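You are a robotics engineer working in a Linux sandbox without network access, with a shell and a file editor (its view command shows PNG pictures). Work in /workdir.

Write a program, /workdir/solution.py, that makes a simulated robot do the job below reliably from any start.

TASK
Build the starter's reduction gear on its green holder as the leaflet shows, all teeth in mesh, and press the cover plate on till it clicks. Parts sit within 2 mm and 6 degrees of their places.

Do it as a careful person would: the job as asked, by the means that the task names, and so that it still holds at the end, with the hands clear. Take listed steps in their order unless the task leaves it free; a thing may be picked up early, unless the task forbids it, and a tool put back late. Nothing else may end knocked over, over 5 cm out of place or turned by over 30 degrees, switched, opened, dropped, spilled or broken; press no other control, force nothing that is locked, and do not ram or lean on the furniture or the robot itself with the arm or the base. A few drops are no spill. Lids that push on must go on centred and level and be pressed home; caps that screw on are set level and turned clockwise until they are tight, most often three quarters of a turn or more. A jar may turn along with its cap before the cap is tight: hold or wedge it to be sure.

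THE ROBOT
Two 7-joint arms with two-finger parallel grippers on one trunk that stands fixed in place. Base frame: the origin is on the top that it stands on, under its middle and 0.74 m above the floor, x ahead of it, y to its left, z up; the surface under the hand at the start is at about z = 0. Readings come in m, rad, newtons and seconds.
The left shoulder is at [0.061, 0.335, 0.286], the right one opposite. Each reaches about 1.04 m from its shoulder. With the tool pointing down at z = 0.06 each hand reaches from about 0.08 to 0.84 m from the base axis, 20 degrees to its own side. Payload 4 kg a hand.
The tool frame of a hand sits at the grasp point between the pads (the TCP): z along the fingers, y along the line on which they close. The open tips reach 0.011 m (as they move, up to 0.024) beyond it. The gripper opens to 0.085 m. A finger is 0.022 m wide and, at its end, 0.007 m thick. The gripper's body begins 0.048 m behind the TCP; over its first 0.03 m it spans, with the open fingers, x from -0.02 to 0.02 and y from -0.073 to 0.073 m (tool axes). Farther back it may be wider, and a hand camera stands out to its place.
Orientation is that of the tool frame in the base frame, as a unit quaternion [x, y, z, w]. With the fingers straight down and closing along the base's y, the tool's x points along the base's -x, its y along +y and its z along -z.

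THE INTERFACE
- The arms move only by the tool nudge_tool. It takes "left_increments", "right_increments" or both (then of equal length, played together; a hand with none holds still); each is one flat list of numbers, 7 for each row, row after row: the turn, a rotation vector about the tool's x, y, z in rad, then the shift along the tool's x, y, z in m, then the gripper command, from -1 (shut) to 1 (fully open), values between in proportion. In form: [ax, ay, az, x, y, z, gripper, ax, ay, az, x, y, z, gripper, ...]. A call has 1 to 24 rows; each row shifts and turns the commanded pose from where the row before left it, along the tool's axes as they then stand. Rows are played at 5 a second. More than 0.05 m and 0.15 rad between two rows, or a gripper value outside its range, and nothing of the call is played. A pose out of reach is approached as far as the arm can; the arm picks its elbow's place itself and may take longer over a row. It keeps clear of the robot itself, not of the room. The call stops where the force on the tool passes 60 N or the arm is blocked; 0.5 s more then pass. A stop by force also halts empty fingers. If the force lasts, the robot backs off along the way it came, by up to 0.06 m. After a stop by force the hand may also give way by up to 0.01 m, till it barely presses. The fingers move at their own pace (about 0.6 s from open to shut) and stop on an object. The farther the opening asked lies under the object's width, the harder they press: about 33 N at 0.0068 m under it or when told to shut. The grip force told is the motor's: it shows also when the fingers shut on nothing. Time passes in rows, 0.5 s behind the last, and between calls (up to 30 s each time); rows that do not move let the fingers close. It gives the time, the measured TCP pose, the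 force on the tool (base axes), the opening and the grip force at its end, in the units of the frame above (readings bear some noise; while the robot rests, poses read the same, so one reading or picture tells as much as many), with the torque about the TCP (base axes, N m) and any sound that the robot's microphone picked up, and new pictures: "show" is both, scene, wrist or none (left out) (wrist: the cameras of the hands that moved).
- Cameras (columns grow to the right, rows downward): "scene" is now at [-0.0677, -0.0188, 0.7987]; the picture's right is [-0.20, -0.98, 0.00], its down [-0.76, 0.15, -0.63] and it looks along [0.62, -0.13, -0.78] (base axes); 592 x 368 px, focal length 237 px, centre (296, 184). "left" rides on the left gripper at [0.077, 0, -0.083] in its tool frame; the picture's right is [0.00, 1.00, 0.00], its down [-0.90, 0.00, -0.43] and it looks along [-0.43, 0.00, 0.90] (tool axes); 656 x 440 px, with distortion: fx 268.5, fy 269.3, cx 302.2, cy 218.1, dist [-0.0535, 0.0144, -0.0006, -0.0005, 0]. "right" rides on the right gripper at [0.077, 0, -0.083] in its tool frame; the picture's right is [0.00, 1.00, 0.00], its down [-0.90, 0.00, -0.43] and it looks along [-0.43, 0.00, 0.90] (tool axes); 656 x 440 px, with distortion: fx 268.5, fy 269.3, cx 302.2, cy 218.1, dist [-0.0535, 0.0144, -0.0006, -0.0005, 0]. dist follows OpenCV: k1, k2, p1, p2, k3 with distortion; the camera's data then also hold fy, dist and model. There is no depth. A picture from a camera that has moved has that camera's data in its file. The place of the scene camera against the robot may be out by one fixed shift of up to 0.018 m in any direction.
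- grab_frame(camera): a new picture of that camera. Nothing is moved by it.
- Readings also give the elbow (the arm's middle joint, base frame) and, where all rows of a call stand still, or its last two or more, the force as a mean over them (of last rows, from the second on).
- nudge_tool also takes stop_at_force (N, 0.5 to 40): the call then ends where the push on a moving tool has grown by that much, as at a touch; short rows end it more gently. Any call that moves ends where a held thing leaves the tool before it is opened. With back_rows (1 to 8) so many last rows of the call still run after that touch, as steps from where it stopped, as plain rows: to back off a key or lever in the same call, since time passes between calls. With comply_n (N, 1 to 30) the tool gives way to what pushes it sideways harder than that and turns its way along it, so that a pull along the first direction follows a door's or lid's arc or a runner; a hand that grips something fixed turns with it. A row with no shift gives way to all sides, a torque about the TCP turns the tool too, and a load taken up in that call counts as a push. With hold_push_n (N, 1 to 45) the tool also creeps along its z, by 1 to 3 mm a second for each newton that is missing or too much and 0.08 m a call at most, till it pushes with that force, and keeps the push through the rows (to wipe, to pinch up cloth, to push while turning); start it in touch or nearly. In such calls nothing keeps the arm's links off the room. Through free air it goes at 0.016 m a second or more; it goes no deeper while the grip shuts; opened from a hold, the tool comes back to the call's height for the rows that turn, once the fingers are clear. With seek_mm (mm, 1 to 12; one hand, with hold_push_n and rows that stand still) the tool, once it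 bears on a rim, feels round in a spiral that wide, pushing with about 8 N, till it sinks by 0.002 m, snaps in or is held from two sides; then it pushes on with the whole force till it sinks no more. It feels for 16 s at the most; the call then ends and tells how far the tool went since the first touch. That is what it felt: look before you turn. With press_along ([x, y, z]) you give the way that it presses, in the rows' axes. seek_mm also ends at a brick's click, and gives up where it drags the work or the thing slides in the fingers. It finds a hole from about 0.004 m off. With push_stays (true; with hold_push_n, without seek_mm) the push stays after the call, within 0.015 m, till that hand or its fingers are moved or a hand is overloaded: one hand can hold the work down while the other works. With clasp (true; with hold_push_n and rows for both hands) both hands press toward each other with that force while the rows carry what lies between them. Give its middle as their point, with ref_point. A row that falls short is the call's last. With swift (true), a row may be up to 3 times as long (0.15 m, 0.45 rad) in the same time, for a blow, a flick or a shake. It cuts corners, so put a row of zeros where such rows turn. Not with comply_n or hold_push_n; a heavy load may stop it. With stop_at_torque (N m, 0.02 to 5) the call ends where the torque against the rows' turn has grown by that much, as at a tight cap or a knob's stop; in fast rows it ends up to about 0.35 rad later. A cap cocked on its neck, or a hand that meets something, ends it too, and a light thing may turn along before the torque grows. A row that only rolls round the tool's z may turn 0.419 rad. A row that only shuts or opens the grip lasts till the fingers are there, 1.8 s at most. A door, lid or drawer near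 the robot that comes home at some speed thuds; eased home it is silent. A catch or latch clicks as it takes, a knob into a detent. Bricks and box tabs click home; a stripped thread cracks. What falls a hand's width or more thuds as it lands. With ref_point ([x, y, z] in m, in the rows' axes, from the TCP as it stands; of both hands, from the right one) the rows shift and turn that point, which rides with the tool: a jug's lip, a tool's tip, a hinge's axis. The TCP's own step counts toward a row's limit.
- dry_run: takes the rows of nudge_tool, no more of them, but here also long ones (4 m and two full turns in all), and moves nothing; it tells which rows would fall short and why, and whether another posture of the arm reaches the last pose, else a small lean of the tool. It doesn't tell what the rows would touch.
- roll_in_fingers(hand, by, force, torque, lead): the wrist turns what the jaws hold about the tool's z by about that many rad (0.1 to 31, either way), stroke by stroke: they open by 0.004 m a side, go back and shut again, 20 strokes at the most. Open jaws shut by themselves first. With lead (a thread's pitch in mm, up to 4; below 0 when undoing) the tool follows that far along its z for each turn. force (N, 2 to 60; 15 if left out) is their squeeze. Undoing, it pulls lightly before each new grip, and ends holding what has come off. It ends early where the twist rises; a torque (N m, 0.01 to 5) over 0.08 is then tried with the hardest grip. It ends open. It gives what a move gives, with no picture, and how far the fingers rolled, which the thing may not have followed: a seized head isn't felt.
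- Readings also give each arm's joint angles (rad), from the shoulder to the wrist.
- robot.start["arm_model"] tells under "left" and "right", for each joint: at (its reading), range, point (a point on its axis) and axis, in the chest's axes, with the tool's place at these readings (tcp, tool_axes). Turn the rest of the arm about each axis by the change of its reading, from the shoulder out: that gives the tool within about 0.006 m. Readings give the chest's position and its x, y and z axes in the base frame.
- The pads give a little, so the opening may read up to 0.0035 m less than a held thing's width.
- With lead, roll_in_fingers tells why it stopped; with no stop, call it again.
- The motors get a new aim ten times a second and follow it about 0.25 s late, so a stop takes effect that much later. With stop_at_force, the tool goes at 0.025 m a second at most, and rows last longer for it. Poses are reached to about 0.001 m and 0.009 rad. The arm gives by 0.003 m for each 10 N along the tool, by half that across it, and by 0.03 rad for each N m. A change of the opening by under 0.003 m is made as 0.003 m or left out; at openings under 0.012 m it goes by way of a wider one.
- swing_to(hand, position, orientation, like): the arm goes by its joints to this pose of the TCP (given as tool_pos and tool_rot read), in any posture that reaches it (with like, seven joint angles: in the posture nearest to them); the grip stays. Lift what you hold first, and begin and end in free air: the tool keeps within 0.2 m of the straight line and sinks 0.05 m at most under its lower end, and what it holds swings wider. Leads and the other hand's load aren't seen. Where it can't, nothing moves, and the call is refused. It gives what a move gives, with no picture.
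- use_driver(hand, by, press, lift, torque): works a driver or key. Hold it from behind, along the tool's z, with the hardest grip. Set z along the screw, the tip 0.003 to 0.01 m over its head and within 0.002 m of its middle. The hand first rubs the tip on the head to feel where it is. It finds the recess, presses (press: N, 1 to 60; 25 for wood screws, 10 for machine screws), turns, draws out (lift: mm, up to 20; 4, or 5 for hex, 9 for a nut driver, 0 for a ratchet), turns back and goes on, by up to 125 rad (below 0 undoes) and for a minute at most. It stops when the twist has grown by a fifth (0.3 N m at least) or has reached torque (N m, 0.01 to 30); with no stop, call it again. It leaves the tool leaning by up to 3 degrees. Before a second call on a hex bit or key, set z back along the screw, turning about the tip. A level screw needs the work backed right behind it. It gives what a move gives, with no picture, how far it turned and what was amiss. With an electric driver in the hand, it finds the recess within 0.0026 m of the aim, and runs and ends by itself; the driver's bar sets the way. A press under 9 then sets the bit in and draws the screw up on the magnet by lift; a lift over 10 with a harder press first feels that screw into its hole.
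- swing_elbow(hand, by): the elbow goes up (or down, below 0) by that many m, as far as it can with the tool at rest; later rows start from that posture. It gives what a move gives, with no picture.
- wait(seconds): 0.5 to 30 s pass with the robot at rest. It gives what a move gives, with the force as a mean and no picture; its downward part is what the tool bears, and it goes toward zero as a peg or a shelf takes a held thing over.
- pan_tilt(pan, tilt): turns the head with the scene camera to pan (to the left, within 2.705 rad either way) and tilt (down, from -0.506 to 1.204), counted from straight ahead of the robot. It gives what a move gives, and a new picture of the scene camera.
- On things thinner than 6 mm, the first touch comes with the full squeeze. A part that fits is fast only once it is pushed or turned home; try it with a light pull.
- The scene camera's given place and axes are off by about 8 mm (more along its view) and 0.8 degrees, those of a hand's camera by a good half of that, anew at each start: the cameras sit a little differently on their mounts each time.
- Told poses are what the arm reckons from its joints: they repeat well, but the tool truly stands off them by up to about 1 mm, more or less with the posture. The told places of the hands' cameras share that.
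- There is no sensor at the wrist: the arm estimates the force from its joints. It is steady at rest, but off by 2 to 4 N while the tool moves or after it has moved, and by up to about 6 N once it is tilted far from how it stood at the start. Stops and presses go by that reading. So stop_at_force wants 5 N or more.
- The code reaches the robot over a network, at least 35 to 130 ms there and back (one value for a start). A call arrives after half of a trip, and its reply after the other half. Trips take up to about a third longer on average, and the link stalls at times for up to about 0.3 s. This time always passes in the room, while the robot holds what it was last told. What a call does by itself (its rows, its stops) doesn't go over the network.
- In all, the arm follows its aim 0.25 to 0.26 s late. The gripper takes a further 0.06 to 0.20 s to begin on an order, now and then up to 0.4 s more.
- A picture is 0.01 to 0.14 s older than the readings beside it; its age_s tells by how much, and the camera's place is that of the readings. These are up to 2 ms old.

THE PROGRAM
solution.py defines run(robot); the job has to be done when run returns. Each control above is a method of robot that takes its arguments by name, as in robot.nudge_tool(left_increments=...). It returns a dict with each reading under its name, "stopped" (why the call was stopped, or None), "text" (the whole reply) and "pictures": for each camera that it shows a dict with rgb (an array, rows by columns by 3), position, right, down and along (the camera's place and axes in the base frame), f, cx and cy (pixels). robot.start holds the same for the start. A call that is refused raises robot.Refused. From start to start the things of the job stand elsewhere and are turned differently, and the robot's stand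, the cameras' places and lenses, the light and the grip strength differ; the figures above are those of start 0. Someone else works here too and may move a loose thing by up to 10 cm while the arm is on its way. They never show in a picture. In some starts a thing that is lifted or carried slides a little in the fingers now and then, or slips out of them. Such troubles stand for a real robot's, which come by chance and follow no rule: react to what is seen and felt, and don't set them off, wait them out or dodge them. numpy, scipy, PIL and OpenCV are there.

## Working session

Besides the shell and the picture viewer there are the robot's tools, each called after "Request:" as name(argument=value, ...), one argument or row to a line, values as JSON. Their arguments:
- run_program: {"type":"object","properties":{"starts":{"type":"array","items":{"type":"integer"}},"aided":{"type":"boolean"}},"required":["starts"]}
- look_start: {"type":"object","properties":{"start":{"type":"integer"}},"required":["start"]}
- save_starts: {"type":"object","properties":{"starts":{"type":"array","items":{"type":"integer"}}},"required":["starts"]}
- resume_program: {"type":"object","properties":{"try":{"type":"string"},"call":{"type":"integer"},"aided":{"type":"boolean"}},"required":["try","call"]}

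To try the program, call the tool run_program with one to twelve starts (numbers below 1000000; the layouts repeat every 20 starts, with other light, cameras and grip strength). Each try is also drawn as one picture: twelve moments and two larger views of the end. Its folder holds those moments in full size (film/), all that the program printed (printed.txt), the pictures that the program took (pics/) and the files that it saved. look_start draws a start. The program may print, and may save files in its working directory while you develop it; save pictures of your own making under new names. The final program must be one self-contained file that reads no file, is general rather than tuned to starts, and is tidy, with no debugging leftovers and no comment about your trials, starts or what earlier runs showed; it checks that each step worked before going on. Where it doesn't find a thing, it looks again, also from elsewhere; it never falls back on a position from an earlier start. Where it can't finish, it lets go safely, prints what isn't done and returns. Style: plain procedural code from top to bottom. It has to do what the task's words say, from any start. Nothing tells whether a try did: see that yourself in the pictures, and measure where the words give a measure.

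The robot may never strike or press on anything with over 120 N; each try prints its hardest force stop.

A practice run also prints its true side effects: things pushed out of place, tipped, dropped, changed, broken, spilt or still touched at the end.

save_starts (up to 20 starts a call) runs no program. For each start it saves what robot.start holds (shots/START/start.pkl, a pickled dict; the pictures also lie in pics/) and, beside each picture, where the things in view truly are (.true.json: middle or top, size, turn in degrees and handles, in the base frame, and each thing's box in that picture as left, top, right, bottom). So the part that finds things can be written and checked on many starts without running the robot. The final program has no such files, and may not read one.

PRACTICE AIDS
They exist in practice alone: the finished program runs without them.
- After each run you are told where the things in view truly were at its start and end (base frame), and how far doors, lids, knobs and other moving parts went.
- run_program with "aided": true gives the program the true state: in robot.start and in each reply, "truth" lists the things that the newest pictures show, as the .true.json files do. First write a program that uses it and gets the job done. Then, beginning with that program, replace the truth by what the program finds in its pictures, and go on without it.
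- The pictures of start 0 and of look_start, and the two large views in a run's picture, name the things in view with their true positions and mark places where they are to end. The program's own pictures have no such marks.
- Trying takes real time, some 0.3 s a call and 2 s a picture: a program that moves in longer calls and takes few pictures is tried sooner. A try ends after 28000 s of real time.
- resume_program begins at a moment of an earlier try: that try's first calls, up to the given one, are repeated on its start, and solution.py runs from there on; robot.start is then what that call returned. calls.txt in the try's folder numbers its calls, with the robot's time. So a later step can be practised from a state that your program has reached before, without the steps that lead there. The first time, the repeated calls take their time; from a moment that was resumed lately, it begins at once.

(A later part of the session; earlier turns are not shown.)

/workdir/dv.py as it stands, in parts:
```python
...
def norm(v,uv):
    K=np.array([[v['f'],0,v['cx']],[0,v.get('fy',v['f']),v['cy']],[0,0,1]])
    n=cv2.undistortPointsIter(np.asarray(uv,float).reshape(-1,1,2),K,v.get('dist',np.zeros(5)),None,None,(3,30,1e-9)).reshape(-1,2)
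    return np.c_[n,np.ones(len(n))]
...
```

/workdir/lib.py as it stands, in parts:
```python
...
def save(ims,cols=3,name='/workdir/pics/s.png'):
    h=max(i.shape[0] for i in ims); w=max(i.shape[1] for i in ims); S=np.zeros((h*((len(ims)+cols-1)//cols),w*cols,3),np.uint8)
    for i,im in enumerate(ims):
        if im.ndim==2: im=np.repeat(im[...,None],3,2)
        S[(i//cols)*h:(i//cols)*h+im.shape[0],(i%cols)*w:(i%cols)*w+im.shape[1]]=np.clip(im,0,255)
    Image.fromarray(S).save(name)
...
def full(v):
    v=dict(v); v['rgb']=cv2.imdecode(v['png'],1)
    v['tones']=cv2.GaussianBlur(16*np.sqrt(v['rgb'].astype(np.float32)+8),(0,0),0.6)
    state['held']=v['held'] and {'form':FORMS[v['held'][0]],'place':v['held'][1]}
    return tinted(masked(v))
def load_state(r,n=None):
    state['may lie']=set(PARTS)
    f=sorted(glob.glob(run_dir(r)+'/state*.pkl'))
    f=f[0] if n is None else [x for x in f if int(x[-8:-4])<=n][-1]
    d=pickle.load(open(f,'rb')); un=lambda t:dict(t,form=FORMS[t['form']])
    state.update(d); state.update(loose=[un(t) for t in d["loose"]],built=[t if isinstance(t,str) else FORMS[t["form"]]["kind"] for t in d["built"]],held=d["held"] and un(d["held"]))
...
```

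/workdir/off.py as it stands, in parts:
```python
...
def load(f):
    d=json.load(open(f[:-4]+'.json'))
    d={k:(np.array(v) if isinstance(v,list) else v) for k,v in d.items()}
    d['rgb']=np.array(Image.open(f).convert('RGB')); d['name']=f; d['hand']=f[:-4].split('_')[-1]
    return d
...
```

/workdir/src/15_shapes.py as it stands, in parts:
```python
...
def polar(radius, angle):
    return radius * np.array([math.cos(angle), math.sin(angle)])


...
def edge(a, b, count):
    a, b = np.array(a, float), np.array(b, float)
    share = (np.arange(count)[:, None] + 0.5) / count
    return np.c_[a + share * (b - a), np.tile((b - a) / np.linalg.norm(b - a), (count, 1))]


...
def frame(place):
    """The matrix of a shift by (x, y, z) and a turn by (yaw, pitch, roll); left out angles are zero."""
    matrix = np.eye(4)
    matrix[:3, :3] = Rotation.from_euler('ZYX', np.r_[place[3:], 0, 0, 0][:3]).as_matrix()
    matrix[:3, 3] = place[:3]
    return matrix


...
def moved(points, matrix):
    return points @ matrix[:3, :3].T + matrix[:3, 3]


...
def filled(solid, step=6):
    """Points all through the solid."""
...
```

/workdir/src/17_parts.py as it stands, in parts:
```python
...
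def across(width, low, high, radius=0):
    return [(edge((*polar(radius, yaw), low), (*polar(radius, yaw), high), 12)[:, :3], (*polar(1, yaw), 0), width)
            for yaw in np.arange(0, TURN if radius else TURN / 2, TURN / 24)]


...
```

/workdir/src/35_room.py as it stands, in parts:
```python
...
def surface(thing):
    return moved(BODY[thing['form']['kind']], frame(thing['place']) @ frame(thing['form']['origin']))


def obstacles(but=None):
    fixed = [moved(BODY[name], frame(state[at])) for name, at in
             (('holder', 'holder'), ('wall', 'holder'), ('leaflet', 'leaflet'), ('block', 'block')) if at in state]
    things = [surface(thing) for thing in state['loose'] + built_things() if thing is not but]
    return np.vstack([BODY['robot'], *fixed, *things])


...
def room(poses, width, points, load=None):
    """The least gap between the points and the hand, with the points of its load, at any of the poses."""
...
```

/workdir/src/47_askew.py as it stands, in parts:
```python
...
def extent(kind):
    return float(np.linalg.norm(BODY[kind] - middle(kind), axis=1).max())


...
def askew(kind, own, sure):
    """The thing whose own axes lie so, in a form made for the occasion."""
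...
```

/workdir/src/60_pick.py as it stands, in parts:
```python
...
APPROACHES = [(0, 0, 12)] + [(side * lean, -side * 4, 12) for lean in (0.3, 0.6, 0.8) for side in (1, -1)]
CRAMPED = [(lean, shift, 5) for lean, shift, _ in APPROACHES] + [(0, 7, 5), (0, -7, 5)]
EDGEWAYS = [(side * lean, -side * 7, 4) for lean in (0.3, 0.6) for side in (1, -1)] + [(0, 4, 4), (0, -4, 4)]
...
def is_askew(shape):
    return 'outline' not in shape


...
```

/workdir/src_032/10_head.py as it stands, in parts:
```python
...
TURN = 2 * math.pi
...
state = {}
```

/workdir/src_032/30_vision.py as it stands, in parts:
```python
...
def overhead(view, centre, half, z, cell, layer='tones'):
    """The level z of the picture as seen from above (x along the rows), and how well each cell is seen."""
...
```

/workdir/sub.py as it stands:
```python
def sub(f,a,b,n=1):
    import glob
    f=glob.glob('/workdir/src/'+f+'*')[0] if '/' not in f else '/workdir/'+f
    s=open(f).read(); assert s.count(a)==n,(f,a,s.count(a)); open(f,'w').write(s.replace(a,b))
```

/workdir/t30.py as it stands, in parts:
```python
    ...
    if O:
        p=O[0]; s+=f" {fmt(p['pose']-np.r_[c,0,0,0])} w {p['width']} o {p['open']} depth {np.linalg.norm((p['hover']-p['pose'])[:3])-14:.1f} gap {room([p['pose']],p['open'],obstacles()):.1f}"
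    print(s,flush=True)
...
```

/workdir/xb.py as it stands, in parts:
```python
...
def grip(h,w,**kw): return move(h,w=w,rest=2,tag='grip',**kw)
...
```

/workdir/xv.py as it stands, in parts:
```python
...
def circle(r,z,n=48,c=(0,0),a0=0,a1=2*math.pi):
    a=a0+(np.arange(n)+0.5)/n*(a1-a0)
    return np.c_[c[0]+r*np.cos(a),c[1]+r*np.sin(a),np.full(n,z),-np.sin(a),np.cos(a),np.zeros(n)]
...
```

```bash
cd /workdir && python - <<'E'
from sub import sub
sub('15',"""def filled(solid, step=6):""","""def filled(solid, step=7):""")
sub('15',"math.ceil(1.4 * TURN * radius / step))[:, :3] for radius in xs for z in zs])","math.ceil(TURN * radius / (2.2 if z == zs[-1] else step)))[:, :3]\n                             for radius in xs for z in zs])")
sub('17',"""def across(width, low, high, radius=0):
    return [(edge((*polar(radius, yaw), low), (*polar(radius, yaw), high), 12)[:, :3], (*polar(1, yaw), 0), width)
            for yaw in np.arange(0, TURN if radius else TURN / 2, TURN / 24)]
""","""def across(width, low, high, radius=0):
    strip = np.array([(radius, y * min(width / 6, 4), z) for y in (-1, 0, 1) for z in np.linspace(low, high, 9)])
    return [(moved(strip, frame([0, 0, 0, yaw])), (*polar(1, yaw), 0), width)
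            for yaw in np.arange(0, TURN if radius else TURN / 2, TURN / 36)]
""")
sub('47',"""        top = np.average(points, axis=0, weights=np.exp(points[:, 2] / 1.5))
        grips += [(*top, math.atan2(-x, y), width, bite, math.asin(z)) for x, y, z in (way, -way) if abs(z) < 0.55
                  for bite in ((3, 5) if extent(kind) < 20 else (4, 8))]
""","""        top = np.average(points, axis=0, weights=np.exp(points[:, 2]))
        grips += [(*top, math.atan2(-x, y), width, math.asin(z)) for x, y, z in (way, -way) if abs(z) < 0.72]
""")
sub('60',"""EDGEWAYS = [(side * lean, -side * 7, 4) for lean in (0.3, 0.6) for side in (1, -1)] + [(0, 4, 4), (0, -4, 4)]
SLANTING = [(1.0, -4, 12), (-1.0, 4, 12)]
""","")
sub('60','''def grasp_options(thing):''','''def approaches(shape):
    """Pairs of a grip and a way to come at it. For a part that lies askew, a great many are drawn by lot."""
    small = extent(shape['kind']) < 25
    if not is_askew(shape):
        return list(itertools.product(shape['grips'], APPROACHES + CRAMPED * small))
    random = np.random.default_rng(len(state['misses']))
    low, high = ((1.8, -0.8, -9.5, 2.5), (6, 0.8, 9.5, 10)) if small else ((4, -1.1, -7, 6), (11, 1.1, 7, 14))
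    return [((*grip[:5], bite, grip[5]), approach) for grip, (bite, *approach)
            in zip(random.choice(shape['grips'], 6000), random.uniform(low, high, (6000, 4)))]


def grasp_options(thing):''')
sub('60',"""    points, small = obstacles(thing), extent(kind) < 25
    approaches = APPROACHES + CRAMPED * small + (EDGEWAYS if small else SLANTING) * is_askew(shape)
    for (x, y, z, yaw, width, bite, roll), (lean, shift, spare) in itertools.product(shape['grips'], approaches):
""","""    points, small = obstacles(thing), extent(kind) < 25
    for (x, y, z, yaw, width, bite, roll), (lean, shift, spare) in approaches(shape):
""")
sub('60',"gap = room([q, q + 40 * back], opened, points) if","gap = room([q, q + 5 * back, q + 40 * back], opened, points, enough=0.3) if")
sub('60',"(0.5 if is_askew(shape) else 1.2)","(0.3 if is_askew(shape) else 1.2)")
sub('60',"- depth / 2 +","- min(depth, 11 - abs(shift)) / 1.5 +")
sub('35',"def room(poses, width, points, load=None):","def room(poses, width, points, load=None, enough=0):")
sub('35',"""10 * (over_table - 1))
""","""10 * (over_table - 1))
        if least < enough:
            break
""")
E
sed -i 's/gap {room/shift {moved(c,np.linalg.inv(frame(p["pose"])))[0]:.1f} gap {room/' t30.py; sed -i 's/p\["pose"\]/p['"'"'pose'"'"']/' t30.py
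(python t30.py 0 1 2 4 5 6 7 8 9 > o1.txt & python t30.py 10 11 12 13 14 15 19 20 21 > o2.txt; wait); cat o1.txt o2.txt | cut -d' ' -f1-2,8-
```

```text
0 planet  0.7] tilt 4/0 r 17 z 83 grips 36 opts 0 15.3s
1 planet 0.5 -1.3] tilt 21/21 r 19 z 91 grips 36 opts 2066 22.4s (-0.7 5.9 27.1 | 1.364 -0.093 -0.070) w 24.3 o 34.15042285788832 depth 3.6 shift -8.1 gap 3.8
2 planet -0.4 -0.8] tilt 14/16 r 30 z 100 grips 36 opts 9816 52.4s (-0.8 -0.3 24.1 | 0.793 -0.025 -0.015) w 24.3 o 33.76059011485849 depth 5.9 shift 0.1 gap 8.9
4 bush -1. ] tilt 2/0 r 44 z 96 grips 36 opts 9492 37.1s (1.8 1.7 24.5 | -2.539 0.018 0.015) w 11.0 o 20.656515729796617 depth 5.6 shift 2.9 gap 5.2
5 bush tilt 86/90 r 16 z 81 grips 20 opts 0 18.1s
6 bush -1.1] tilt 2/0 r 20 z 81 grips 36 opts 0 11.8s
7 damper ] tilt 90/90 r 26 z 80 grips 4 opts 0 12.1s
8 damper tilt 110/114 r 25 z 85 grips 4 opts 625 14.2s (12.4 -5.7 22.8 | 2.038 -0.030 0.354) w 14.2 o 22.548065639076885 depth 4.3 shift 10.0 gap 2.0
9 damper  -7.  -15.4] tilt 109/71 r 18 z 79 grips 4 opts 2318 18.5s (0.0 -8.3 25.7 | 3.897 0.699 -0.254) w 8.2 o 17.414292191566744 depth 5.8 shift 12.2 gap 1.2
10 planet  0.2] tilt 50/47 r 16 z 90 grips 30 opts 388 20.8s (4.8 -1.5 26.0 | 2.576 -0.014 0.051) w 24.3 o 33.931416742726945 depth 4.2 shift 4.4 gap 1.7
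11 planet  0.5] tilt 46/44 r 16 z 89 grips 38 opts 192 23.8s (-0.3 -1.7 28.3 | 3.516 -0.074 -0.052) w 24.3 o 33.71102708060678 depth 2.3 shift -3.0 gap 2.6
12 bush -0.9] tilt 12/0 r 11 z 81 grips 36 opts 173 17.7s (-3.5 7.1 24.1 | -4.057 0.065 0.063) w 11.0 o 15.908598472376791 depth 5.4 shift -6.2 gap 1.2
13 bush tilt 1/180 r 19 z 81 grips 36 opts 0 14.5s
14 damper 0.3] tilt 60/52 r 29 z 85 grips 4 opts 0 18.2s
15 damper tilt 91/90 r 16 z 83 grips 4 opts 333 16.7s (6.1 -4.9 25.8 | -3.910 -0.652 0.030) w 14.2 o 18.003132455131595 depth 5.5 shift -9.5 gap 0.7
19 sun -1.8] tilt 0/0 r 10 z 107 grips 36 opts 11307 49.4s (0.1 4.0 36.4 | 1.492 0.019 -0.006) w 11.7 o 21.223828366672965 depth 5.7 shift -3.4 gap 28.1
20 ring -0.3] tilt 0/0 r 16 z 97 grips 108 opts 932 37.0s (0.7 1.1 13.2 | 0.977 0.071 -0.004) w 70.3 o 84.02018445366505 depth 9.6 shift -0.4 gap 7.9
21 planet -0.2] tilt 17/20 r 19 z 92 grips 36 opts 1882 15.6s (0.7 0.4 24.4 | 3.034 -0.118 0.021) w 24.3 o 33.480581602123266 depth 5.7 shift -2.2 gap 1.1
```

```bash
cd /workdir && cat > t31.py <<'E'
from lib import *
D=pickle.load(open('drops.pkl','rb')); L=pickle.load(open('located.pkl','rb'))
ims=[]
for i in (0,5,6,7,13,14):
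    d=D[i]; kind=d['kind']; load_state(d['run'],d['n']); state['loose']=[]
    th=askew(kind,*L[i]); P=obstacles(); c=state['holder'][:2]
    P=P[(np.linalg.norm(P[:,:2]-c,axis=1)<60)&(P[:,2]>74)]
    v=full(d['aft'][0]); im=overhead(v,c,45,89,0.18)[0]; im=(np.clip((im**2/256-8)/255,0,1)**0.75*255).astype(np.uint8).copy()
    for Q,col in ((P[P[:,2]>85],(255,0,0)),(surface(th),(0,0,255))):
        for p in Q: cv2.circle(im,(int((p[1]-c[1]+45)/0.18),int((p[0]-c[0]+45)/0.18)),1,col,-1)
    ims.append(im); print(i,state['built'],state['pin'],state['at work'],v['camera'],surface(th)[:,2].max())
save(ims,3)
E
python t31.py
```

```text
0 ['case', 'carrier', 'damper', 'damper', 'damper', 'ring', 'bush', 'bush', 'bush'] -0.39126357830907715 left left 90.01604810633292
5 ['case', 'carrier', 'damper', 'damper', 'damper', 'ring'] 1.0626790939215054 right right 86.54919949090504
6 ['case', 'carrier', 'damper', 'damper', 'damper', 'ring'] 1.0626790939215054 right right 87.2681222068633
7 ['case', 'carrier'] 0.0 left left 85.05735685428851
13 ['case', 'carrier', 'damper', 'damper', 'damper', 'ring', 'bush'] -0.6742171140287581 right right 87.08711263828322
14 ['case', 'carrier', 'damper'] 0.038166972724804245 right right 96.64443212063526
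```

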